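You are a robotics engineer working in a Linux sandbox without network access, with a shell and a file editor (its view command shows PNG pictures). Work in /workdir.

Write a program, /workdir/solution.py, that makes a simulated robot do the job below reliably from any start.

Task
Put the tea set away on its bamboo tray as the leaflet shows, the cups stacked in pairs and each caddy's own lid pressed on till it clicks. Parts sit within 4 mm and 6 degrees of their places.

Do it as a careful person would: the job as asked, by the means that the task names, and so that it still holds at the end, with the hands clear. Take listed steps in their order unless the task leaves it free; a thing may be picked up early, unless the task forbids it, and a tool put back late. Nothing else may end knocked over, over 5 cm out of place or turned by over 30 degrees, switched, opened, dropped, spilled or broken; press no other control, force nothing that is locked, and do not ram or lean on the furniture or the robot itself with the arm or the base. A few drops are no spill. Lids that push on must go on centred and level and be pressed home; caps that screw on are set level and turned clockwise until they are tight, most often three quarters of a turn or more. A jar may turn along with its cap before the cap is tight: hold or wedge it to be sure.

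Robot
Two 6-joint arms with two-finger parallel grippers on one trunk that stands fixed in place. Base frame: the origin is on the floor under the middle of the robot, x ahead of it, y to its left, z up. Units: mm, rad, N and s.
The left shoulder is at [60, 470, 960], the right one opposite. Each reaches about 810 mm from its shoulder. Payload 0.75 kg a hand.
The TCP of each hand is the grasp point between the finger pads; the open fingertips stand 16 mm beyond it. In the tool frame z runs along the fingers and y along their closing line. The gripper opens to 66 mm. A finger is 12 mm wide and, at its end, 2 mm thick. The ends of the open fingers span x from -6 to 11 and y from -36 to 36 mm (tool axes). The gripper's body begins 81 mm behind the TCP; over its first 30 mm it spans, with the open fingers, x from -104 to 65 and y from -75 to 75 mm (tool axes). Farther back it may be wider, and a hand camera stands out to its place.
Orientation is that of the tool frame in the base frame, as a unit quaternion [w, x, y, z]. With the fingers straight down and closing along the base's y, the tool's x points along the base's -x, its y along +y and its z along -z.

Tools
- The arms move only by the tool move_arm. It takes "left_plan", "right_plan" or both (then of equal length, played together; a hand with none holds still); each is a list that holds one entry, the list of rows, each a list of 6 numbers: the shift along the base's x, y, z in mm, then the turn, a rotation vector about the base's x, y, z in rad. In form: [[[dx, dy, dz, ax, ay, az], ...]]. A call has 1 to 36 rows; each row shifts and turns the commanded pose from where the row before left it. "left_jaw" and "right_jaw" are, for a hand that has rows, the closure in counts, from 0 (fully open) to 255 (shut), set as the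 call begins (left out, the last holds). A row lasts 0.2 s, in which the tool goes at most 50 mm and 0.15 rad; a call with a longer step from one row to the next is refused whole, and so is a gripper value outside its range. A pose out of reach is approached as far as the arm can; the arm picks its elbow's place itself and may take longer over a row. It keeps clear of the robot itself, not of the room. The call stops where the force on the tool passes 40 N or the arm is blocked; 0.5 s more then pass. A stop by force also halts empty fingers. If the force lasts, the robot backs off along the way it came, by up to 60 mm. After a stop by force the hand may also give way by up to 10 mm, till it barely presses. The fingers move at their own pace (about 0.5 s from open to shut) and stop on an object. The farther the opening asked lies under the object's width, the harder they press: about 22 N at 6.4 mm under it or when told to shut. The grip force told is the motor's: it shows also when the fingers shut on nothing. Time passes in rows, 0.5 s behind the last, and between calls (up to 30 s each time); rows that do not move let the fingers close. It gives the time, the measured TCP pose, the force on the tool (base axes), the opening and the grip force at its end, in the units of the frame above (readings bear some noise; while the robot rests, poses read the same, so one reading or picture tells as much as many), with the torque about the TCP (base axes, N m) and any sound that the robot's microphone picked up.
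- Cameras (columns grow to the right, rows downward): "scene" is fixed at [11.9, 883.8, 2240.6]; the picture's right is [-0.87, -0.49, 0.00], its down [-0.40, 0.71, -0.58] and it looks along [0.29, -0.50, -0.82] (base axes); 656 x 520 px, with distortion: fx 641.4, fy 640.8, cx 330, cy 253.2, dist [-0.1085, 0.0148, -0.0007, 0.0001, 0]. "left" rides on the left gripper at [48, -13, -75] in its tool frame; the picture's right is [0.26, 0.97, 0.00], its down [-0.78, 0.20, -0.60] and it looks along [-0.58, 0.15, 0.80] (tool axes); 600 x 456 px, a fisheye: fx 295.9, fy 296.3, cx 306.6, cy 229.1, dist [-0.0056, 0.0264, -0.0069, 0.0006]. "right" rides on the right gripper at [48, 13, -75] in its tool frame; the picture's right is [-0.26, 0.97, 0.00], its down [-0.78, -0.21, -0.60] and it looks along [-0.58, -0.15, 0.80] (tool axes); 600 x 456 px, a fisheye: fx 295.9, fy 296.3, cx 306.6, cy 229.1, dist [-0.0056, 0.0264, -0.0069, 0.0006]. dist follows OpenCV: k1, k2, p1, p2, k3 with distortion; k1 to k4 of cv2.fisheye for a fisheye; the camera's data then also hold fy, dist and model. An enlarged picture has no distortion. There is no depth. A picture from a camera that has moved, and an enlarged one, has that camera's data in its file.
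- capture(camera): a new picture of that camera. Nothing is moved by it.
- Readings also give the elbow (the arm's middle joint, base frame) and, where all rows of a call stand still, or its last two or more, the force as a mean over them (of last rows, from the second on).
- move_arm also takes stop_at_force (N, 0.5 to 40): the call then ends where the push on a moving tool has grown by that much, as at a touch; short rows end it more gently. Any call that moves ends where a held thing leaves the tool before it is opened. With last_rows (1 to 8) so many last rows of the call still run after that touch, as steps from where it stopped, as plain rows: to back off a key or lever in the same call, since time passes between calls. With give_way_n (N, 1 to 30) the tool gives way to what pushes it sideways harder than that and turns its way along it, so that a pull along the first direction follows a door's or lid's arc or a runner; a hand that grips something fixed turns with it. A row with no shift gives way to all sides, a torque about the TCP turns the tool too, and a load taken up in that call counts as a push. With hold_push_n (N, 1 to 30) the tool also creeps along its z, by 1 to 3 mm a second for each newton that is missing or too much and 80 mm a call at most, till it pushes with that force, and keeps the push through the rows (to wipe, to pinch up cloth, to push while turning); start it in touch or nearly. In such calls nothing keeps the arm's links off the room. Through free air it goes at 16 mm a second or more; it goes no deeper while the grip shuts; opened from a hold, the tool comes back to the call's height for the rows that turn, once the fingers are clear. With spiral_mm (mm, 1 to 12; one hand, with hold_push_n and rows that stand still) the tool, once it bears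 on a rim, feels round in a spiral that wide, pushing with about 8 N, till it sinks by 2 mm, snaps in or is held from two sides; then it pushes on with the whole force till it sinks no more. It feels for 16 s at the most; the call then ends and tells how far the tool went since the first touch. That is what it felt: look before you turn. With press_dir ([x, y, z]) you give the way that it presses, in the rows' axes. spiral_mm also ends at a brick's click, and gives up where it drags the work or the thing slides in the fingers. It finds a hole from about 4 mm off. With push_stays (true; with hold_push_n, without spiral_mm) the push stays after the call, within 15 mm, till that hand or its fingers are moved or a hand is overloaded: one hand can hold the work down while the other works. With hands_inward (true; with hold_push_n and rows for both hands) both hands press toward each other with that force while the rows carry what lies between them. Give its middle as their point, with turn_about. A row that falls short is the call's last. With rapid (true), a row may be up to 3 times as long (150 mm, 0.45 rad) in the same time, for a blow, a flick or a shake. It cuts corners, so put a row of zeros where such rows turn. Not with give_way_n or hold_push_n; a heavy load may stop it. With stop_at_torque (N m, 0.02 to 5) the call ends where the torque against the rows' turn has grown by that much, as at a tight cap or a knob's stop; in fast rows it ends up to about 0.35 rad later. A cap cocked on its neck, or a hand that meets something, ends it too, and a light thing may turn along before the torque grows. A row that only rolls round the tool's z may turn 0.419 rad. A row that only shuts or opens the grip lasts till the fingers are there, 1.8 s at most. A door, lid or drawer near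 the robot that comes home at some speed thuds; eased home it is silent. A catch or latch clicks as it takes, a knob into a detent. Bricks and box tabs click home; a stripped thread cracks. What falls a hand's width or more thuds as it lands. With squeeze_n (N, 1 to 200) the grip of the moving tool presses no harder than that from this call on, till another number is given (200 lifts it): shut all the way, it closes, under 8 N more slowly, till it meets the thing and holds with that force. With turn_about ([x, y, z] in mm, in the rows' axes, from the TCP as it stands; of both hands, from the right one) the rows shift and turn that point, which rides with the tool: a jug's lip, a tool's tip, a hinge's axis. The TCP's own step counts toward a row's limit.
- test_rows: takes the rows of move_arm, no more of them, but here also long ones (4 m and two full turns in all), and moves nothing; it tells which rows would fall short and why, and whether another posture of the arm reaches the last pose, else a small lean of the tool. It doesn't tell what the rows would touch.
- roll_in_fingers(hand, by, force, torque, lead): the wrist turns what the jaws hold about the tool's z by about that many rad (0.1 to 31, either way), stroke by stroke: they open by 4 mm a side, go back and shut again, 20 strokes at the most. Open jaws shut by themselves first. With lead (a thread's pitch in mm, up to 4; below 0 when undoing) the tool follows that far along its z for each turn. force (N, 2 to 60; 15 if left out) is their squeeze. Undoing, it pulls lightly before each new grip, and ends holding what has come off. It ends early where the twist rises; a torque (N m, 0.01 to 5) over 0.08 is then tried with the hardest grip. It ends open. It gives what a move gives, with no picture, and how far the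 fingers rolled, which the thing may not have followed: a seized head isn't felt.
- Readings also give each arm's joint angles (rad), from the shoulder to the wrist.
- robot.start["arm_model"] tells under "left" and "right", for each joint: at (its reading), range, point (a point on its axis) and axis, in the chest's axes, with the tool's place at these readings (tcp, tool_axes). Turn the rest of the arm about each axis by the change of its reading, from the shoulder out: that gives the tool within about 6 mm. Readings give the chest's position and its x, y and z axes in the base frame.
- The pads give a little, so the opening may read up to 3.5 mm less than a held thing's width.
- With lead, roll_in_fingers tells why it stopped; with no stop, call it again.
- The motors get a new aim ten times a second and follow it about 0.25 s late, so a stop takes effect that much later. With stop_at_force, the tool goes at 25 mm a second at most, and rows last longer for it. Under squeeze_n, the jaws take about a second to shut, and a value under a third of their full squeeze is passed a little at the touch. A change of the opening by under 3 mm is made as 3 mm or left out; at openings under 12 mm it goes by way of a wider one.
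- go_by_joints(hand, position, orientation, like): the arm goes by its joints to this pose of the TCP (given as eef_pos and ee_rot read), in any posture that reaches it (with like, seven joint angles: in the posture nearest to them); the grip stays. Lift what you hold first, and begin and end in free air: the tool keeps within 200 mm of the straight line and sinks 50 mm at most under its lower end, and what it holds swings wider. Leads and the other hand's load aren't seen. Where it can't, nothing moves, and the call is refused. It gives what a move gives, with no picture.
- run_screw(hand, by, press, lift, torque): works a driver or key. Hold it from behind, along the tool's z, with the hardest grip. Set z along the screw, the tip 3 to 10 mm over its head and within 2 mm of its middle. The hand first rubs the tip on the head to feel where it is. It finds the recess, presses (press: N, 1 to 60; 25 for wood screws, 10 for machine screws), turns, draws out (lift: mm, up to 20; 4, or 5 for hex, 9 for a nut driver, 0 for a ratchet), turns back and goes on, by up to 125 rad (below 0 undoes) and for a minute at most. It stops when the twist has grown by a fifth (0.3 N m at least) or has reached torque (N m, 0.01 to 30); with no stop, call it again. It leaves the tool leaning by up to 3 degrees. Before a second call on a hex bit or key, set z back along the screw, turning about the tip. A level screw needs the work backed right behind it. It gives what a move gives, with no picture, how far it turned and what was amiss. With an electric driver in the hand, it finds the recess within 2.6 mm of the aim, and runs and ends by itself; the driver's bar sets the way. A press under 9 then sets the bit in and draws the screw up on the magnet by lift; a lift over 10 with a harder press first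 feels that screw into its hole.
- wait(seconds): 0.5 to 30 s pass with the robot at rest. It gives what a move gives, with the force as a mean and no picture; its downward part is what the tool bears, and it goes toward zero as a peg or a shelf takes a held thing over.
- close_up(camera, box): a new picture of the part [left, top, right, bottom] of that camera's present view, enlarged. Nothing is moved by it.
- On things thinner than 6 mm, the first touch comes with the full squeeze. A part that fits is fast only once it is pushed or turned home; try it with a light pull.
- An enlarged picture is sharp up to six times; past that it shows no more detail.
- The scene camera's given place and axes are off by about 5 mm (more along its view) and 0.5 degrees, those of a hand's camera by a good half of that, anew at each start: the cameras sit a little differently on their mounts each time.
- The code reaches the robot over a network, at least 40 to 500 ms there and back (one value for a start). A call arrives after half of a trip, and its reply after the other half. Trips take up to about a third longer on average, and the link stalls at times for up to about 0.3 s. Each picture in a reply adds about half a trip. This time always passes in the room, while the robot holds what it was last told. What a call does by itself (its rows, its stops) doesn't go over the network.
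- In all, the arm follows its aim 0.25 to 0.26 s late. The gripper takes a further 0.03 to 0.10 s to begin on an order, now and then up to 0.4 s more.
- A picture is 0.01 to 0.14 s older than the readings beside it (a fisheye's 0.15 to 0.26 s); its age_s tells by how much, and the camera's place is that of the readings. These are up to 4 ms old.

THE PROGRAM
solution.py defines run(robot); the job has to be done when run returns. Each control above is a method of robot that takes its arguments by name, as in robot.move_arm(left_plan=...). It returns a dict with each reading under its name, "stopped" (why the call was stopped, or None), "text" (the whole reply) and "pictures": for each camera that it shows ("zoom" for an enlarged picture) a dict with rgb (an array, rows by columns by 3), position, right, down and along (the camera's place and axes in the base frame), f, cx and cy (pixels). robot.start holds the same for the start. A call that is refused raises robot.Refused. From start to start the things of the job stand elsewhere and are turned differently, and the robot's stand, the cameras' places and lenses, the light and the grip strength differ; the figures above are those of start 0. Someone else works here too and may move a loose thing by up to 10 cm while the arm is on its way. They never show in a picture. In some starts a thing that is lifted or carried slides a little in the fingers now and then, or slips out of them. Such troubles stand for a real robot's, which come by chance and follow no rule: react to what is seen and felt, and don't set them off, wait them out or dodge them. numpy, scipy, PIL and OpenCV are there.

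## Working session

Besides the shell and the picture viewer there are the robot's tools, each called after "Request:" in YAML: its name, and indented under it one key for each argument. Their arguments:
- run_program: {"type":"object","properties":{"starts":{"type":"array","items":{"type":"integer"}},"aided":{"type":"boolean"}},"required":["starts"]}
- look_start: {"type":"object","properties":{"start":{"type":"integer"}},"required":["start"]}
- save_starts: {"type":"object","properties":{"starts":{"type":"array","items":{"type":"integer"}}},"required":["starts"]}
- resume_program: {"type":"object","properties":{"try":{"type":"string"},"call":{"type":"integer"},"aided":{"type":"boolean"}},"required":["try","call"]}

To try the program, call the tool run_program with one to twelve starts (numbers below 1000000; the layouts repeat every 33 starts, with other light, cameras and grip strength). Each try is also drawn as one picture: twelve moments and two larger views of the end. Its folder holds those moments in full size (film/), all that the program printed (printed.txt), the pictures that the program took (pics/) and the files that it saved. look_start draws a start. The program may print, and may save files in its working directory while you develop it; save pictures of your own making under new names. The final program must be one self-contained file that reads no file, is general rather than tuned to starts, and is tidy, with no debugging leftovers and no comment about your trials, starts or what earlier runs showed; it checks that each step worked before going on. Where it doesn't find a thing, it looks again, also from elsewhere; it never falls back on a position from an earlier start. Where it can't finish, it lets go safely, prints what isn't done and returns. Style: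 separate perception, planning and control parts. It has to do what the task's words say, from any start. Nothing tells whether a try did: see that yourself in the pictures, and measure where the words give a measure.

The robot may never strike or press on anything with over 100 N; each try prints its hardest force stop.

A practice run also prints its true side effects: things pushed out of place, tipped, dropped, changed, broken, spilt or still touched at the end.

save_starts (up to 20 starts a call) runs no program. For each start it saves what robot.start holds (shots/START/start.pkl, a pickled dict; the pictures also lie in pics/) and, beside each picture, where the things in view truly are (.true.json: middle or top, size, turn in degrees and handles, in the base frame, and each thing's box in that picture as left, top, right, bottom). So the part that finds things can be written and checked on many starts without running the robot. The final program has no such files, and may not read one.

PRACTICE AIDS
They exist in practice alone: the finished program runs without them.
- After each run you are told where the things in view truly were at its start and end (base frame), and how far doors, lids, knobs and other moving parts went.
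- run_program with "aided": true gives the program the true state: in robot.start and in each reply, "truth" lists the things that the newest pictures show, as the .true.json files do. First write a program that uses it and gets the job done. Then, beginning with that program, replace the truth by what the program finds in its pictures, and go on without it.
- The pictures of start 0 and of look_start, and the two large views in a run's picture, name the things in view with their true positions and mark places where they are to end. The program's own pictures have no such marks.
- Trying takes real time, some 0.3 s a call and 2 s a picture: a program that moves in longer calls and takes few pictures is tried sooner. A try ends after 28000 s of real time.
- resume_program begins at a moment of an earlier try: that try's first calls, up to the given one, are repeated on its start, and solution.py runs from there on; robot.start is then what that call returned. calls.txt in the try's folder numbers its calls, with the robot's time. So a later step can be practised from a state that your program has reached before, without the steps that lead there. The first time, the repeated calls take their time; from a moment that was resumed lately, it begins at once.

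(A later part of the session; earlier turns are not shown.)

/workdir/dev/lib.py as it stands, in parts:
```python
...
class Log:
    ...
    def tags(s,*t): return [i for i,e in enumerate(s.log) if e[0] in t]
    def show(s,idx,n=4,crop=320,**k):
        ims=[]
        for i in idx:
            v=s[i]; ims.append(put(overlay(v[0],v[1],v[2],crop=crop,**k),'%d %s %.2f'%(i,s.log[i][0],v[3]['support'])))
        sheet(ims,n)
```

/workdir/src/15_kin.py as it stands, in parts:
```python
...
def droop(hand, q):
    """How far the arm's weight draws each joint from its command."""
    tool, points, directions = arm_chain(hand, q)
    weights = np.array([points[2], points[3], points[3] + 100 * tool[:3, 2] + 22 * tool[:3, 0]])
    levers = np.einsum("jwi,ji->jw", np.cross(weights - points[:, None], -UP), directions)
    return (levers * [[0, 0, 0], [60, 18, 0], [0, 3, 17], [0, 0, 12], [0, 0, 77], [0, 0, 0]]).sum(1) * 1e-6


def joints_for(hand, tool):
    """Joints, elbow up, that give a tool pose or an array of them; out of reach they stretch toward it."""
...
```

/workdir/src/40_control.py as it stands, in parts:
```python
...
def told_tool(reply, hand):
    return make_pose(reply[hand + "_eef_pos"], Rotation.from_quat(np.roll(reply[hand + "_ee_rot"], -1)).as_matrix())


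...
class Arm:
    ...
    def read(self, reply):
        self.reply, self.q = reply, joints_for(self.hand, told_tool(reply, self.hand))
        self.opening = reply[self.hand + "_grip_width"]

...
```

```bash
cd /workdir; cat runs/012_start2/notes.txt | head -40; head -130 runs/012_start28/notes.txt | cut -c1-130
```

```text
0 #58 stock 
1 #58 plan pot left lean 0 cost 1.3 goal [443.  88. 751.]
2 #60 locate sup 0.58 n 218
3 #63 locate sup 0.58 n 276
4 #67 grasp [0.9 -0.0 -0.1 | 0.2 -0.1 -0.0]
5 #68 closed 55.4 33.2
6 #70 in hand sup 0.63 n 308
7 #72 in hand sup 0.71 n 299
8 #72 tray sup 0.92 n 493 [-0.3 0.0 -0.1 | 0.0 -0.1 0.0]
9 #73 hover [-0.2 0.7 -0.4 | 0.4 0.2 -0.1]
10 #74 in hand sup 0.69 n 300
11 #74 tray sup 0.90 n 526 [-0.3 -0.0 0.0 | 0.0 -0.1 -0.0]
12 #80 hover [0.3 0.1 -0.8 | 0.0 0.2 -0.1]
13 #81 lowered [-0.4 0.2 -0.3 | 0.2 -0.1 -0.1] [1.2, -0.9, 1.6]
14 #82 in hand sup 0.67 n 287
15 #82 tray sup 0.87 n 557 [-0.5 -0.1 0.1 | 0.0 -0.1 -0.0]
16 #82 down [-0.2 -0.2 -0.4 | 0.0 -0.0 -0.1]
17 #85 tray sup 0.70 n 808 [-0.6 -0.1 0.4 | 0.1 -0.2 0.0]
18 #85 seated sup 0.66 n 244 [-0.4 0.1 -2.1 | -0.2 0.7 0.6]
19 #85 plan pitcher left lean 14 cost 1.2 goal [562.  92. 751.]
20 #87 locate sup 0.79 n 128
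21 #89 locate sup 0.69 n 151
22 #91 grasp [0.1 0.2 -0.9 | 0.3 -0.0 -0.2]
23 #92 closed 52.5 32.7
24 #94 in hand sup 0.60 n 193
25 #96 in hand sup 0.34 n 270
Traceback (most recent call last):
  File "solution.py", line 1648, in run
    try: _run(Spy(robot))
         ~~~~^^^^^^^^^^^^
  File "solution.py", line 1602, in run
    Job(robot).work()
    ~~~~~~~~~~~~~~~^^
  File "solution.py", line 1596, in work
    self.put_away(name)
    ~~~~~~~~~~~~~^^^^^^
  File "solution.py", line 1588, in put_away
    self.put_in(self.arms[transfer.hand], held, transfer.goal)
    ~~~~~~~~~~~^^^^^^^^^^^^^^^^^^^^^^^^^^^^^^^^^^^^^^^^^^^^^^^
  File "solution.py", line 1543, in put_in
0 #60 stock 
1 #60 plan pot left lean 0 cost 0.8 goal [541. 248. 751.]
2 #62 locate sup 0.73 n 217
3 #64 locate sup 0.70 n 260
4 #66 grasp [-0.1 -0.2 -0.4 | -0.1 -0.3 -0.2]
5 #67 closed 55.9 32.3
6 #69 in hand sup 0.67 n 309
7 #71 in hand sup 0.63 n 305
8 #71 tray sup 0.88 n 334 [0.2 0.4 -0.4 | -0.1 -0.0 -0.1]
9 #74 hover [0.3 0.9 -0.9 | 0.0 -0.4 0.3]
10 #75 in hand sup 0.63 n 303
11 #75 tray sup 0.87 n 366 [0.3 0.2 -0.3 | -0.1 -0.1 -0.1]
12 #77 hover [0.2 -0.5 -0.6 | 0.0 0.4 -0.4]
13 #78 lowered [1.7 -1.2 -1.2 | 0.2 -0.0 0.1] [3.7, -2.4, 6.1]
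14 #79 in hand sup 0.62 n 302
15 #79 tray sup 0.87 n 414 [0.2 0.3 -0.2 | -0.0 -0.1 -0.1]
16 #79 down [0.0 1.5 -1.3 | -0.1 0.3 -0.1]
17 #82 tray sup 0.69 n 646 [0.4 0.2 -0.6 | -0.2 0.0 -0.1]
18 #82 seated sup 0.69 n 241 [0.6 1.5 -1.7 | -0.0 0.1 0.6]
19 #82 plan pitcher left lean 10 cost 0.6 goal [540. 128. 751.]
20 #84 locate sup 0.74 n 128
21 #88 locate sup 0.63 n 149
22 #90 grasp [-0.4 0.6 -1.0 | -0.1 0.3 0.1]
23 #91 closed 52.8 33.0
24 #93 in hand sup 0.56 n 181
25 #95 in hand sup 0.48 n 235
26 #95 tray sup 0.86 n 249 [0.3 0.2 -0.5 | 0.0 -0.0 0.0]
27 #96 hover [-0.4 0.7 -1.2 | 0.1 0.1 0.1]
28 #97 in hand sup 0.46 n 242
29 #97 tray sup 0.85 n 230 [0.4 0.1 -0.4 | 0.0 -0.0 -0.0]
30 #104 hover [-1.7 0.3 -1.7 | 0.4 0.3 0.1]
31 #105 lowered [0.8 -0.9 0.1 | -0.1 0.2 0.1] [-3.5, 3.1, 3.6]
32 #106 in hand sup 0.41 n 222
33 #106 tray sup 0.75 n 246 [0.7 0.3 -0.5 | 0.0 0.0 0.0]
34 #106 down [-0.4 0.7 -0.1 | -0.4 0.0 -0.1]
35 #109 tray sup 0.70 n 432 [0.4 0.0 -0.4 | -0.1 0.0 0.2]
36 #109 seated sup 0.58 n 155 [0.0 0.6 -0.4 | -0.3 -0.6 0.5]
37 #109 plan infuser left lean 0 cost 2.4 goal [542. 247. 770.]
38 #111 locate sup 0.62 n 152
39 #114 locate sup 0.61 n 200
40 #121 grasp [-2.3 -0.6 -3.2 | 0.2 0.9 -0.1]
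41 #122 closed 46.5 32.6
42 #124 in hand sup 0.66 n 235
43 #126 in hand sup 0.71 n 235
44 #126 tray sup 0.76 n 402 [0.0 0.4 -0.7 | -0.0 -0.0 0.1]
45 #133 hover [-1.9 -2.0 -1.7 | 0.2 0.1 -0.2]
46 #134 in hand sup 0.72 n 235
47 #134 tray sup 0.70 n 394 [0.3 0.4 -0.5 | -0.0 -0.0 0.1]
48 #138 hover [-0.0 -0.2 0.1 | 0.1 0.3 0.1]
49 #139 lowered [0.8 -0.1 3.4 | 0.1 0.3 0.3] [-3.5, 1.9, 13.2]
50 #140 in hand sup 0.73 n 214
51 #140 tray sup 0.70 n 326 [0.7 0.4 -0.2 | -0.0 0.0 0.1]
52 #140 down [-0.2 0.1 3.3 | -0.6 -0.0 0.2]
53 #143 tray sup 0.66 n 550 [0.7 0.3 -0.4 | -0.1 0.3 -0.1]
54 #143 seated sup 0.76 n 171 [0.1 -1.0 0.8 | -1.5 -0.3 -0.0]
55 #143 plan pot lid left lean 35 cost 4.0 goal [541. 247. 802.]
56 #145 locate sup 0.60 n 126
57 #148 locate sup 0.59 n 175
58 #150 grasp [0.7 -0.6 -0.5 | 0.1 -0.0 -0.2]
59 #151 closed 14.4 33.6
60 #153 in hand sup 0.53 n 156
61 #155 in hand sup 0.52 n 156
62 #155 tray sup 0.70 n 535 [0.3 -0.2 -0.1 | 0.0 0.0 0.0]
63 #161 hover [0.3 -0.3 0.5 | -0.1 0.2 -0.2]
64 #162 in hand sup 0.50 n 154
65 #162 tray sup 0.70 n 557 [0.5 -0.3 0.1 | 0.0 0.0 0.0]
66 #169 hover [0.0 -0.4 0.4 | -0.2 -0.2 0.2]
67 #170 lowered [0.7 -0.6 0.9 | -0.2 -0.3 -0.1] [-1.9, 1.4, 3.7]
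68 #171 in hand sup 0.47 n 154
69 #171 tray sup 0.74 n 521 [0.7 0.2 0.1 | 0.0 0.0 0.0]
70 #171 down [-0.5 0.1 0.8 | 0.5 -0.2 -0.2]
71 #174 tray sup 0.69 n 668 [0.6 -0.2 -0.2 | -0.0 0.1 -0.0]
72 #174 seated sup 0.61 n 162 [-0.7 0.0 1.3 | 1.1 0.6 0.0]
73 #174 plan outer cup left lean 0 cost 2.0 goal [459. 284. 751.]
74 #176 locate sup 0.88 n 152
75 #178 locate sup 0.75 n 196
76 #180 grasp [-0.1 0.3 -0.9 | 0.0 0.0 -0.2]
77 #181 closed 44.5 33.3
78 #183 in hand sup 0.70 n 227
79 #185 in hand sup 0.73 n 263
80 #185 tray sup 0.49 n 534 [0.0 -0.5 0.7 | 0.0 0.0 -0.2]
81 #186 hover [-0.4 0.2 0.0 | 0.0 -0.1 -0.1]
82 #187 in hand sup 0.68 n 264
83 #187 tray sup 0.46 n 560 [-0.5 0.0 1.5 | 0.1 0.0 0.2]
84 #193 hover [0.1 -0.1 -0.8 | 0.0 0.3 -0.3]
85 #194 lowered [0.5 0.0 -0.1 | -0.0 0.2 -0.2] [1.2, 0.1, 2.7]
86 #195 in hand sup 0.72 n 265
87 #195 tray sup 0.46 n 530 [-0.7 0.2 1.4 | 0.1 -0.0 0.2]
88 #195 down [-0.3 0.9 -0.1 | -0.2 0.0 -0.2]
89 #198 tray sup 0.49 n 772 [-0.3 -0.0 0.1 | -0.1 -0.2 -0.1]
90 #198 seated sup 0.81 n 199 [-0.2 0.1 -0.9 | 0.0 0.3 -0.0]
91 #198 plan inner cup left lean 0 cost 2.0 goal [458. 221. 751.]
92 #200 locate sup 0.83 n 155
93 #203 locate sup 0.76 n 194
94 #210 grasp [-1.4 -0.2 -0.8 | 0.1 0.1 -0.1]
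95 #211 closed 44.6 33.5
96 #213 in hand sup 0.68 n 225
97 #215 in hand sup 0.71 n 263
98 #215 tray sup 0.59 n 755 [-0.4 0.8 -0.6 | -0.0 -0.0 0.2]
99 #221 hover [-0.9 -0.2 -0.6 | -0.2 0.3 0.1]
100 #222 in hand sup 0.65 n 265
101 #222 tray sup 0.59 n 770 [-0.6 0.1 0.4 | -0.1 -0.0 -0.1]
102 #223 hover [-0.1 0.3 0.8 | -0.1 0.3 0.3]
103 #224 lowered [0.5 0.5 1.7 | -0.1 -0.2 0.1] [3.1, -1.1, 7.1]
104 #225 in hand sup 0.71 n 265
105 #225 tray sup 0.54 n 769 [-0.5 0.1 0.1 | -0.2 -0.2 -0.2]
106 #225 down [-1.2 -0.1 1.8 | -2.6 1.3 0.2]
107 #228 tray sup 0.59 n 1014 [-0.3 0.2 -0.3 | -0.2 -0.2 -0.1]
108 #228 seated sup 0.68 n 196 [-0.2 -0.0 -0.6 | -0.1 -0.0 0.0]
109 #228 plan outer top cup left lean 0 cost 0.2 goal [459. 284. 775.]
110 #230 locate sup 0.82 n 155
111 #234 locate sup 0.75 n 196
112 #235 grasp [0.1 -0.5 0.7 | -0.2 0.0 0.0]
113 #236 closed 43.7 33.1
114 #238 in hand sup 0.67 n 220
115 #240 in hand sup 0.74 n 242
116 #240 tray sup 0.48 n 668 [0.1 0.3 0.3 | -0.0 -0.1 0.1]
117 #242 hover [0.0 0.4 -0.9 | -0.0 0.2 0.3]
118 #243 in hand sup 0.69 n 249
119 #243 tray sup 0.45 n 710 [-0.4 0.6 0.2 | 0.0 -0.2 -0.1]
120 #244 hover [-0.2 -0.4 0.2 | 0.2 -0.2 -0.3]
121 #245 lowered [0.5 -0.4 -0.3 | 0.0 0.1 -0.1] [1.5, -0.8, 4.6]
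122 #246 in hand sup 0.67 n 256
123 #246 tray sup 0.47 n 694 [-0.9 0.3 1.4 | 0.1 0.0 -0.1]
124 #246 down [-0.3 0.7 -1.6 | -0.1 0.1 -0.2]
125 #249 tray sup 0.50 n 929 [-0.8 1.0 0.7 | -0.2 -0.1 -0.6]
126 #249 seated sup 0.76 n 189 [-0.4 -0.1 -0.9 | -0.5 0.1 0.0]
127 #249 plan inner top cup left lean 0 cost 0.2 goal [458. 221. 775.]
128 #251 locate sup 0.87 n 156
129 #254 locate sup 0.76 n 193
```

View /workdir/runs/012_start28/film.png

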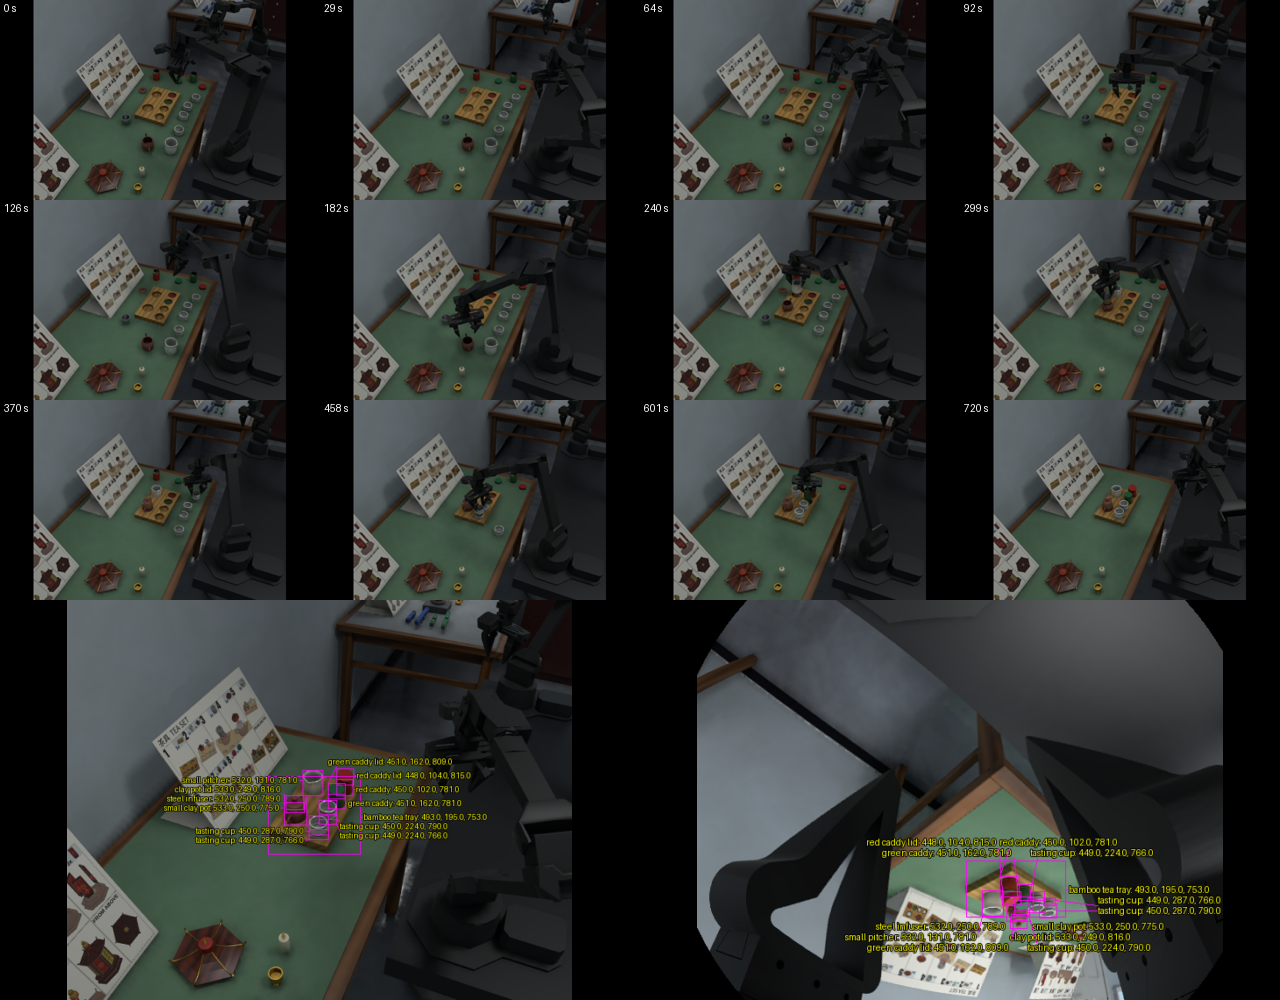

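```bash
cd /workdir && tail -38 runs/012_start28/notes.txt | cut -c1-130; python - <<'EOF'
exec(open('/workdir/dev/lib.py').read())
L=Log('012_start28'); L.show([3,6,21,25,39,42],n=3,crop=450,scale=3)
EOF
```

```text
179 #346 tray sup 0.59 n 803 [0.8 0.7 -0.6 | -0.2 -0.1 -0.2]
180 #346 seated sup 0.62 n 187 [-0.3 0.3 -0.9 | -0.3 0.5 0.0]
181 #346 plan green lid left lean 25 cost 3.1 goal [458. 161. 801.]
182 #348 locate sup 0.77 n 107
183 #352 locate sup 0.75 n 148
184 #356 grasp [0.4 -0.5 -0.6 | 0.2 0.1 -0.2]
185 #357 closed 43.9 32.8
186 #359 in hand sup 0.44 n 152
187 #361 in hand sup 0.55 n 154
188 #361 tray sup 0.62 n 1236 [-0.1 1.1 -0.2 | -0.1 0.0 -0.0]
189 #362 hover [-0.1 -0.4 0.0 | -0.0 -0.1 0.3]
190 #363 in hand sup 0.61 n 155
191 #363 tray sup 0.64 n 1253 [-0.1 1.1 -0.0 | -0.1 0.0 0.0]
192 #366 hover [-0.2 -0.4 -1.3 | 0.2 0.1 0.3]
193 #367 lowered [2.6 -1.1 -0.4 | 0.1 -0.5 -0.5] [2.5, -2.9, 8.2]
194 #368 in hand sup 0.48 n 152
195 #368 tray sup 0.62 n 1106 [0.5 1.1 0.1 | -0.1 -0.2 0.1]
196 #368 down [0.9 2.9 -0.4 | -2.2 -0.4 -0.7]
197 #371 tray sup 0.62 n 1345 [0.1 0.7 -0.1 | -0.2 0.0 0.0]
198 #371 seated sup 0.87 n 117 [1.2 2.5 -0.9 | -0.0 0.2 0.0]
199 #371 plan red lid left lean 10 cost 1.8 goal [458. 100. 801.]
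200 #373 locate sup 0.91 n 90
201 #381 locate sup 0.83 n 132
202 #384 grasp [0.6 -0.2 -0.2 | 0.3 -0.1 0.2]
203 #385 closed 43.9 32.8
204 #387 in hand sup 0.68 n 164
205 #389 in hand sup 0.73 n 165
206 #389 tray sup 0.52 n 787 [-0.1 0.4 -0.1 | -0.1 0.0 -0.1]
207 #391 hover [-0.4 -0.4 0.5 | -0.0 0.1 0.1]
208 #392 in hand sup 0.67 n 162
209 #392 tray sup 0.52 n 756 [-0.5 0.4 0.6 | 0.0 -0.0 -0.4]
210 #399 hover [1.6 0.9 1.9 | -0.3 -0.3 0.1]
211 #400 lowered [1.7 -0.1 7.6 | -0.5 -0.7 -0.0] [-5.5, 5.0, 8.8]
212 #401 in hand sup 0.53 n 152
213 #401 tray sup 0.52 n 735 [-0.3 1.0 0.2 | 0.1 -0.1 -0.6]
214 #401 down [0.1 1.8 8.7 | 3.4 -3.1 0.1]
215 #404 tray sup 0.52 n 843 [-0.2 0.6 -0.3 | 0.0 -0.1 -0.7]
216 #404 seated sup 0.53 n 105 [-0.4 0.9 5.1 | 1.0 -0.7 0.0]
```

View /workdir/view/a.png

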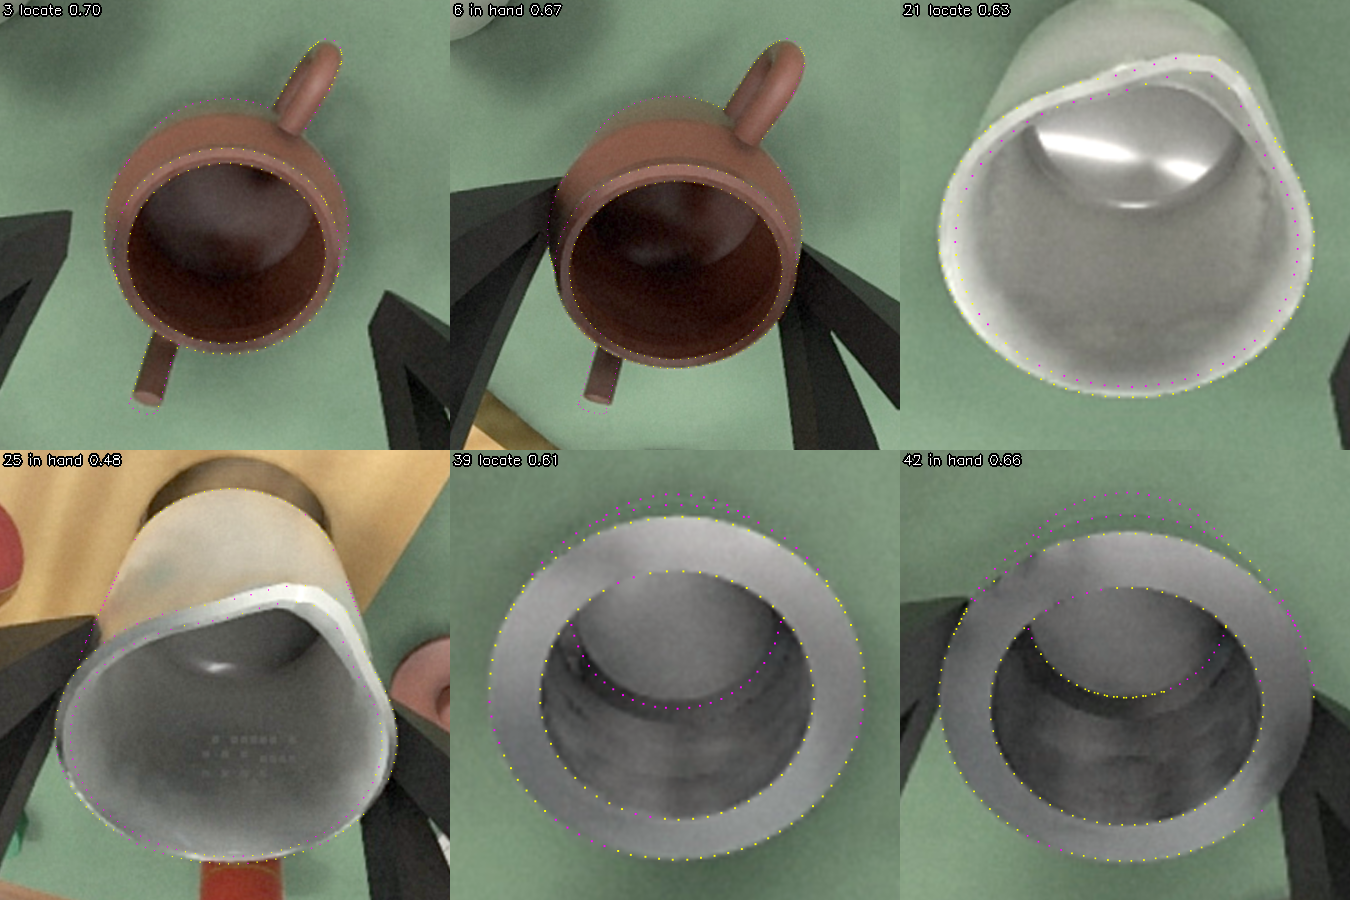

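```bash
cd /workdir && python - <<'EOF'
exec(open('/workdir/dev/lib.py').read())
L=Log('012_start28'); print([(i,L[i][1][0].name) for i in L.tags('locate') if i>140]); L.show([57,61,75,79,152,183,187,198,216],n=3,crop=400,scale=3)
EOF
```

```text
[(146, 'red caddy'), (147, 'red caddy'), (164, 'green caddy'), (165, 'green caddy'), (182, 'green lid'), (183, 'green lid'), (200, 'red lid'), (201, 'red lid')]
```

View /workdir/view/a.png

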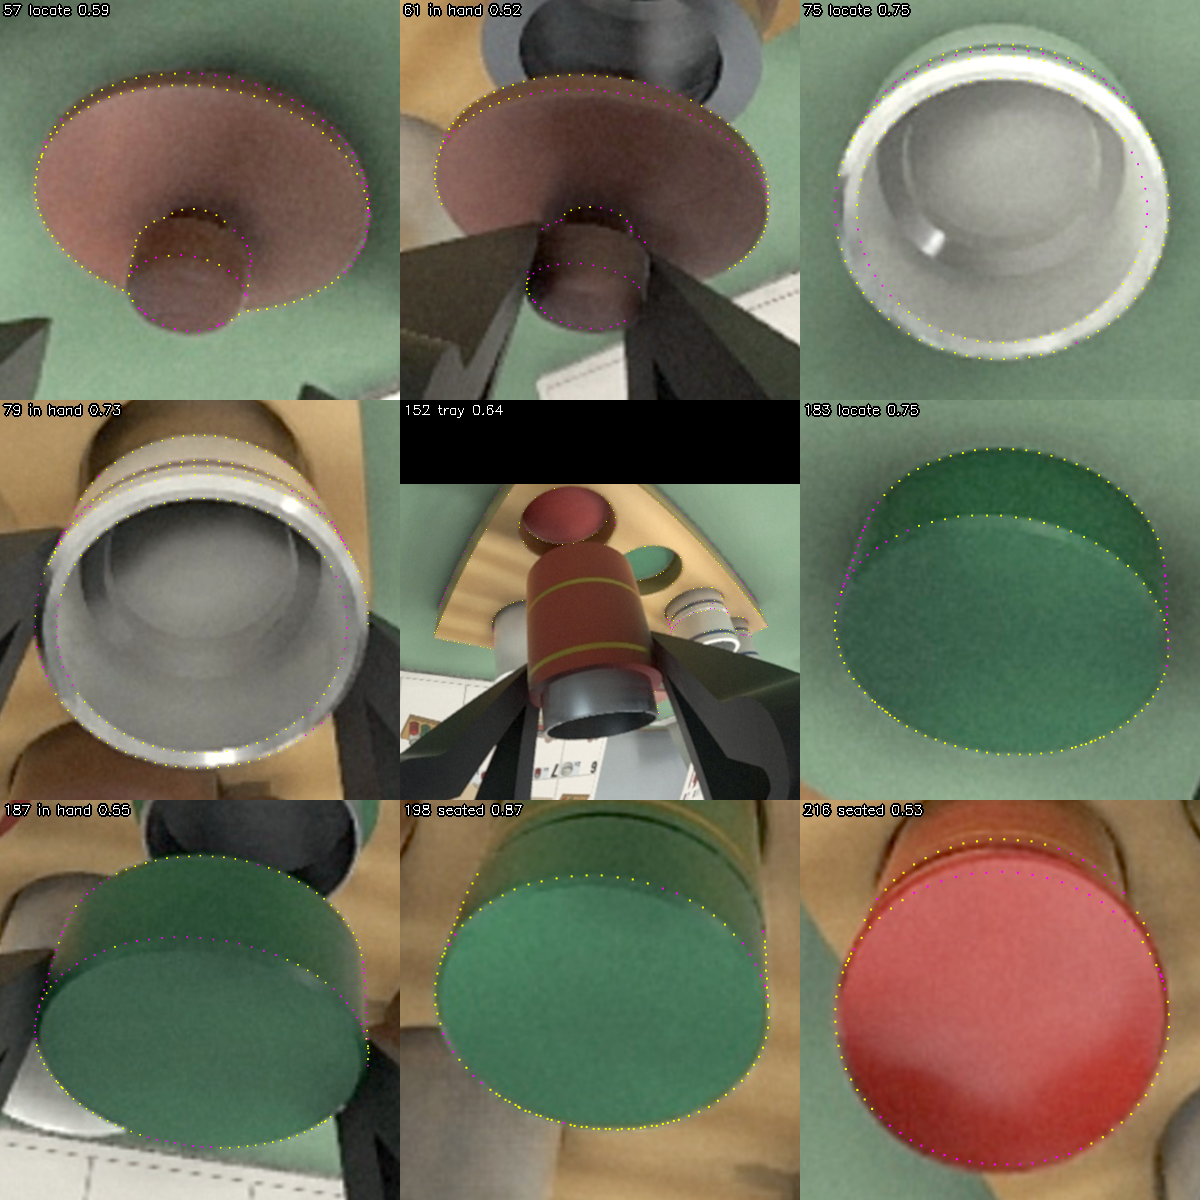

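```bash
cd /workdir && python - <<'EOF'
exec(open('/workdir/dev/lib.py').read())
L=Log('012_start28')
def f(v): return ' '.join('%5.1f'%x for x in v*1000)
for c,h,q0,c0,C,q1,b,op,o,w,F in L.moves:
    if 97<c<106 or 114<c<140 or 392<c<401:
        print(c,len(C),'dcmd',f(C[-1]-c0),'| dq',f(q1-q0),'| slack',f(C[-1]+droop(h,q1)-q1), q1[[1,2,4]] if len(C)>1 else '')
EOF
```

```text
98 2 dcmd  -5.9  10.2  13.4   0.4 -16.8  -6.4 | dq  -5.9  10.2   3.7   1.9 -13.5  -5.5 | slack  -3.3  22.1  -4.2   3.0  -3.3  -1.8 [0.94 0.87 1.29]
99 1 dcmd   5.3  -0.2  -1.0  -1.0  -4.7   6.4 | dq  -0.1   4.1  -6.1   3.8  -0.5   1.6 | slack   2.2  17.8   0.9  -1.7  -7.5   3.0 
100 1 dcmd   3.4  -1.0  -1.9  -5.4   4.9   1.9 | dq   3.2  -0.3   2.0  -0.1  -1.5   0.6 | slack   2.4  17.1  -3.0  -6.9  -1.2   4.3 
101 1 dcmd   0.4  -1.6  -4.5  -5.4   0.5   1.9 | dq   5.8  -1.3   4.2 -13.1  -2.1  10.8 | slack  -3.1  16.8 -11.6   0.8   1.5  -4.5 
102 1 dcmd  -4.9  -2.1  -1.3   5.1  -3.3  -5.2 | dq  -0.5   0.2   1.0  -0.0  -1.2  -0.3 | slack  -7.5  14.6 -13.9   5.9  -0.6  -9.4 
103 1 dcmd  -3.8  -2.6  -1.5   4.6  -2.1  -4.7 | dq  -6.3  -1.4   3.7   5.3  -9.7  -4.2 | slack  -5.0  13.4 -19.1   5.2   7.1  -9.8 
104 1 dcmd   4.3  -0.3  -7.0   4.3  12.3  -4.3 | dq  -1.3   1.1  -4.7   6.5  14.3  -9.6 | slack   0.7  12.0 -21.5   3.0   5.0  -4.4 
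105 6 dcmd   2.7  35.3  29.0 -11.2 -52.6  13.9 | dq   3.3  30.5   0.3  -8.4 -35.2   9.1 | slack   0.0  16.9   7.1   0.2 -12.4   0.4 [0.97 0.87 1.25]
115 3 dcmd   1.3  22.7   9.9  -0.7 -30.6   2.7 | dq   2.1  16.0  17.2   1.5 -30.1   0.6 | slack  -1.4  25.4  -3.8  -2.2  -0.9   3.5 [0.94 0.98 1.28]
116 1 dcmd  -5.1   4.2  -8.8  -3.5  -6.2   1.3 | dq  -0.7   3.5   5.8  -4.7 -12.5   5.2 | slack  -5.8  26.1 -18.4  -1.0   5.5  -0.4 
117 1 dcmd  -0.2  -0.1  -9.0   1.2   4.6  -1.2 | dq  -2.0   4.6 -15.7   1.3   6.8  -0.5 | slack  -4.0  21.5 -11.6  -1.0   3.3  -1.2 
118 1 dcmd   5.4  -2.1  -7.1   2.5   7.4  -6.4 | dq   0.3   5.9 -18.5  -0.1  12.5  -4.0 | slack   1.0  13.5  -0.2   1.6  -1.9  -3.6 
119 1 dcmd   1.0  -2.2   6.1   1.5   8.7   0.3 | dq   3.4  -1.5   4.4   0.4  -0.9  -0.5 | slack  -1.4  12.8   1.4   2.6   7.7  -2.8 
120 1 dcmd  -5.8  -1.6   4.1  -1.4   1.8   0.5 | dq  -0.3   1.0   2.4  -0.9   2.8   1.8 | slack  -6.9  10.2   3.1   2.1   6.7  -4.1 
121 1 dcmd  -2.5 -14.4   3.0   5.8  -4.8  -1.8 | dq  -4.9   1.3   7.0   3.6   1.2  -3.5 | slack  -4.5  -5.6  -1.0   4.2   0.6  -2.4 
122 4 dcmd   0.0   0.0   0.0   0.0   0.0   0.0 | dq  -1.1  -1.0   1.7   4.4   0.6  -2.5 | slack  -3.4  -4.6  -2.6  -0.1  -0.0   0.1 [0.95 0.97 1.29]
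123 4 dcmd   0.3 -38.0 -18.6  -0.5  58.2   2.0 | dq   0.4 -34.3  -5.5  -0.8  48.0   1.1 | slack  -3.4  -8.6 -15.6   0.1  10.0   1.0 [0.92 0.96 1.34]
125 12 dcmd -244.3 -207.3 195.0  -7.0 -27.3 -550.6 | dq -243.2 -213.3 191.5  -7.8 -27.5 -543.1 | slack  -5.6  -6.5  -8.6   2.0   5.1  -6.9 [0.71 1.15 1.31]
127 3 dcmd   3.4  37.0  15.6  -6.4 -24.8  -2.2 | dq  -1.2   8.3  11.2   1.5 -21.3 -10.9 | slack  -2.7  24.3  -6.9  -2.7   2.8   0.0 [0.71 1.16 1.29]
128 1 dcmd   3.2   6.0  -0.0  -1.7  -3.7   6.6 | dq   3.4   9.7   1.5  -2.3  -1.5   2.1 | slack  -2.9  20.8  -8.5  -2.1   0.6   4.6 
129 1 dcmd  -5.5  -3.0  -8.9  -0.9  -3.9   4.4 | dq  -1.2   4.5 -15.3  -1.6   0.1  11.4 | slack  -7.2  13.3  -2.1  -1.4  -3.3  -2.4 
130 1 dcmd   0.6  -2.4   4.9   0.8   9.5  -5.8 | dq  -0.9  -0.4   0.7   0.0  -0.3   1.4 | slack  -5.7  11.3   2.0  -0.6   6.5  -9.7 
131 1 dcmd   5.4  -0.7  -0.4   2.0  10.7  -6.1 | dq   0.7   2.1   1.1  -2.2  14.8  -6.9 | slack  -1.0   8.6   0.5   3.6   2.3  -8.9 
132 1 dcmd  -0.5 -18.8   7.5   4.8 -12.6  -1.3 | dq   0.0  -0.6   7.8   6.8  -9.7 -12.1 | slack  -1.5  -9.6   0.3   1.7  -0.6   1.9 
133 1 dcmd  -6.9  -7.5   3.1  -3.6  -4.4   8.0 | dq  -6.5  -6.9   5.9  -0.1  -7.3   7.6 | slack  -1.8 -10.4  -2.5  -1.8   2.3   2.3 
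135 2 dcmd   6.7  35.0   9.6   5.5 -18.9  -2.0 | dq   4.9  -2.3  21.8   6.5 -26.6  -3.6 | slack  -1.1  25.8 -12.0   0.1   6.7   1.3 [0.72 1.18 1.26]
136 1 dcmd  -1.3   7.5  -9.1  -7.8   0.9   3.7 | dq  -0.1  12.7 -10.3  -8.4   6.0   8.4 | slack  -2.3  20.9 -10.9   0.7   1.5  -3.3 
137 1 dcmd   2.6  -1.0  -6.9   1.9   6.4  -4.8 | dq  -0.6  -1.0  -1.8   4.9  -0.2  -8.0 | slack   0.8  20.8 -15.9  -2.3   8.2  -0.2 
138 1 dcmd   0.5  -0.7  -3.0  -1.8   0.8   4.7 | dq   0.7   2.9 -10.2  -2.5   8.9   1.4 | slack   0.6  17.3  -8.7  -1.6   0.1   3.1 
139 12 dcmd  -0.8  53.9  45.0   3.5 -93.3   2.2 | dq   0.6  46.6  24.6  -0.1 -71.3  -1.6 | slack  -0.9  25.2  11.5   2.0 -21.9   6.9 [0.78 1.19 1.21]
393 2 dcmd  -6.6   6.9  12.1   7.6 -18.1   6.8 | dq  -1.7   9.7   9.4   5.3 -17.2   9.5 | slack  -2.2  21.4  -7.5   4.2   5.5   1.8 [0.68 1.3  1.04]
394 1 dcmd  -0.9  -0.1   1.2  -0.9  -2.2  -7.9 | dq  -1.2   2.9   2.3   1.5  -2.7  -1.9 | slack  -1.9  18.4  -8.6   1.9   5.9  -4.1 
395 1 dcmd  -0.5  -2.5 -10.4  -1.5  -1.1  -5.8 | dq  -0.2   1.7  -3.9   0.1  -2.3  -6.6 | slack  -2.1  14.2 -15.1   0.3   7.1  -3.4 
396 1 dcmd   5.1 -23.5  11.6  -5.1   5.6   8.5 | dq   1.6  -0.5   5.6  -2.8   0.4   2.9 | slack   1.5  -8.7  -9.1  -1.9  12.2   2.3 
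397 1 dcmd  -3.6  -5.5  -2.1  -0.7  -4.2  -0.2 | dq   0.9  -0.9   0.3  -1.9   4.3   1.8 | slack  -3.1 -13.3 -11.5  -0.7   3.7   0.3 
398 1 dcmd  -0.9  -4.7  -0.7   0.7  -5.7  -0.3 | dq  -3.2  -6.2   0.6  -0.8  -7.7  -2.9 | slack  -0.8 -11.9 -12.7   0.8   5.8   2.9 
399 1 dcmd   6.1   0.8   4.8   4.4   4.7   3.2 | dq   5.5  -3.7   2.8   1.1  -2.9   3.1 | slack  -0.2  -7.5 -10.7   4.0  13.4   3.0 
400 7 dcmd  -6.8  53.4  12.6   3.0 -39.6 -10.0 | dq  -2.5  12.7  14.8   3.8 -35.0  -1.9 | slack  -4.4  33.3 -13.0   3.2   8.8  -5.0 [0.69 1.33 1.  ]
```

```bash
cd /workdir && python - <<'EOF'
exec(open('/workdir/dev/lib.py').read())
Lg=pickle.load(open(glob.glob('/workdir/runs/008*/log.pkl')[0],'rb'))
D=[]
def f(v): return ' '.join('%5.1f'%x for x in v*1000)
for k,(tag,h,qc,r,p) in enumerate(Lg):
    if h!='left': continue
    j=np.array(r['left_joint angles'])[[0,1,3,4,5,6]]*[-1,1,1,1,1,1]
    q=joints_for(h,told_tool(r,h))
    if 12<k<30 or 70<k<85: print(tag,f(qc-Lg[12][2]),'| joints',f(j-Lg[12][2]),'| ik-j',f(q-j))
print(Lg[20][3]['left_eef_pos'],Lg[20][3]['left_ee_rot'],Lg[20][3]['left_joint angles'])
EOF
```

```text
j0   1.5   0.0   0.0   0.0   0.0   0.0 | joints  -0.5   9.4   8.2 -66.4   3.1 204.6 | ik-j  -0.8  -0.2   0.2  56.9  -1.1 -194.5
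j0   3.0   0.0   0.0   0.0   0.0   0.0 | joints   1.5   9.4   6.2 -66.4   3.1 204.6 | ik-j   0.0  -0.7   2.3  56.8  -2.8 -191.6
j0   4.5   0.0   0.0   0.0   0.0   0.0 | joints   1.5   9.4   4.2 -66.4   4.1 207.6 | ik-j  -0.0  -0.3   2.3  57.6  -1.9 -199.4
j0   6.0   0.0   0.0   0.0   0.0   0.0 | joints   4.5  13.4  -0.8 -66.4   8.1 207.6 | ik-j  -0.3  -1.1  -0.1  57.3  -1.9 -200.3
j0   7.5   0.0   0.0   0.0   0.0   0.0 | joints   6.5  13.4  -2.8 -66.4   8.1 207.6 | ik-j  -0.1  -1.0   1.6  56.9  -1.5 -200.5
j0   9.0   0.0   0.0   0.0   0.0   0.0 | joints   6.5  13.4  -2.8 -66.4   8.1 207.6 | ik-j  -0.0  -0.5   1.1  56.8  -1.5 -200.4
j0  10.5   0.0   0.0   0.0   0.0   0.0 | joints  10.5  13.4  -2.8 -66.4   8.1 206.6 | ik-j  -1.1  -0.3   0.2  55.7  -1.0 -195.9
j0  12.0   0.0   0.0   0.0   0.0   0.0 | joints  10.5  13.4  -2.8 -66.4   8.1 204.6 | ik-j  -0.8  -0.1   0.2  55.6  -1.1 -193.7
j0  10.5   0.0   0.0   0.0   0.0   0.0 | joints  10.5  13.4  -2.8 -66.4   8.1 204.6 | ik-j  -0.7  -0.2   0.8  55.5  -1.6 -193.5
j0   9.0   0.0   0.0   0.0   0.0   0.0 | joints  10.5  15.4  -4.8 -66.4  10.1 204.6 | ik-j  -0.2  -0.3  -0.9  54.0   0.0 -190.4
j0   7.5   0.0   0.0   0.0   0.0   0.0 | joints  10.5  15.4  -4.8 -66.4  10.1 204.6 | ik-j  -0.2  -0.3  -0.9  54.0   0.0 -190.4
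j0   6.0   0.0   0.0   0.0   0.0   0.0 | joints  10.5  15.4  -4.8 -66.4  10.1 204.6 | ik-j  -0.2  -0.2  -0.7  54.0  -0.2 -190.4
j0   4.5   0.0   0.0   0.0   0.0   0.0 | joints  10.5  15.4  -4.8 -66.4  10.1 204.6 | ik-j  -0.2  -0.1  -0.6  54.0  -0.4 -190.4
j0   3.0   0.0   0.0   0.0   0.0   0.0 | joints   8.5  15.4  -4.8 -66.4  10.1 206.6 | ik-j  -0.1   0.3  -1.5  54.8   0.0 -194.6
j0   1.5   0.0   0.0   0.0   0.0   0.0 | joints   4.5  15.4  -4.8 -66.4  10.1 209.6 | ik-j   0.5  -1.1   1.4  56.5  -1.3 -203.7
j0   0.0   0.0   0.0   0.0   0.0   0.0 | joints   4.5  15.4   1.2 -66.4  -0.9 207.6 | ik-j  -0.1  -0.7   0.0  56.9  -1.9 -200.2
j0  -1.5   0.0   0.0   0.0   0.0   0.0 | joints   1.5  15.4   1.2 -66.4  -0.9 207.6 | ik-j   0.5  -1.0   2.8  57.0  -4.5 -198.2
j2   0.0   0.0   9.0   0.0   0.0   0.0 | joints  -0.5  20.4   4.2 -73.4   4.1 211.6 | ik-j   0.1  -1.3   1.3  69.3  -3.1 -207.4
j2   0.0   0.0  12.0   0.0   0.0   0.0 | joints  -0.5  20.4   8.2 -73.4   3.1 211.6 | ik-j   0.1   0.0  -0.4  69.8  -1.0 -208.2
j2   0.0   0.0  15.0   0.0   0.0   0.0 | joints  -0.5  20.4   8.2 -73.4   4.1 211.6 | ik-j   0.2  -0.4   1.0  69.8  -3.0 -208.3
j2   0.0   0.0  18.0   0.0   0.0   0.0 | joints  -0.5  20.4  16.2 -73.4   3.1 211.6 | ik-j  -0.2  -1.8   3.7  71.3  -4.2 -207.6
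j2   0.0   0.0  21.0   0.0   0.0   0.0 | joints  -0.5  20.4  16.2 -73.4   6.1 211.6 | ik-j   0.5   0.1  -0.1  68.2   0.5 -205.9
j2   0.0   0.0  24.0   0.0   0.0   0.0 | joints  -0.5  20.4  16.2 -73.4   6.1 211.6 | ik-j   0.7  -0.1   0.5  68.2  -0.0 -205.8
j2   0.0   0.0  21.0   0.0   0.0   0.0 | joints  -0.5  20.4  16.2 -73.4   6.1 211.6 | ik-j   0.6  -0.3   1.3  68.3  -0.5 -205.9
j2   0.0   0.0  18.0   0.0   0.0   0.0 | joints  -0.5  20.4  16.2 -73.4  10.1 211.6 | ik-j   0.2   0.7  -0.4  69.6  -1.2 -206.8
j2   0.0   0.0  15.0   0.0   0.0   0.0 | joints  -0.5  22.4   9.2 -73.4  15.1 211.6 | ik-j   0.6  -3.0   3.4  68.1  -3.9 -205.6
j2   0.0   0.0  12.0   0.0   0.0   0.0 | joints  -0.5  20.4  13.2 -73.4   3.1 211.6 | ik-j   1.0   1.1  -1.7  66.3  -0.3 -204.0
j2   0.0   0.0   9.0   0.0   0.0   0.0 | joints  -0.5  20.4  13.2 -73.4   1.1 211.6 | ik-j   0.7   0.9  -1.0  67.4  -0.6 -204.8
j2   0.0   0.0   6.0   0.0   0.0   0.0 | joints  -0.5  22.4   6.2 -73.4   8.1 211.6 | ik-j   0.9  -1.7   0.2  67.2  -1.2 -204.4
j2   0.0   0.0   3.0   0.0   0.0   0.0 | joints  -0.5  22.4  -0.8 -71.4  13.1 211.6 | ik-j   0.5  -1.1  -0.1  66.2  -1.3 -205.0
j2   0.0   0.0   0.0   0.0   0.0   0.0 | joints  -0.5  22.4  -0.8 -71.4   1.1 211.6 | ik-j   0.5  -1.1  -0.8  66.7   0.4 -206.7
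[541.1, 84.6, 852.2] [0.157, 0.29, 0.943, -0.051] [0.682, 0.831, 0.0, 1.0, -0.028, 0.981, 0.096]
```

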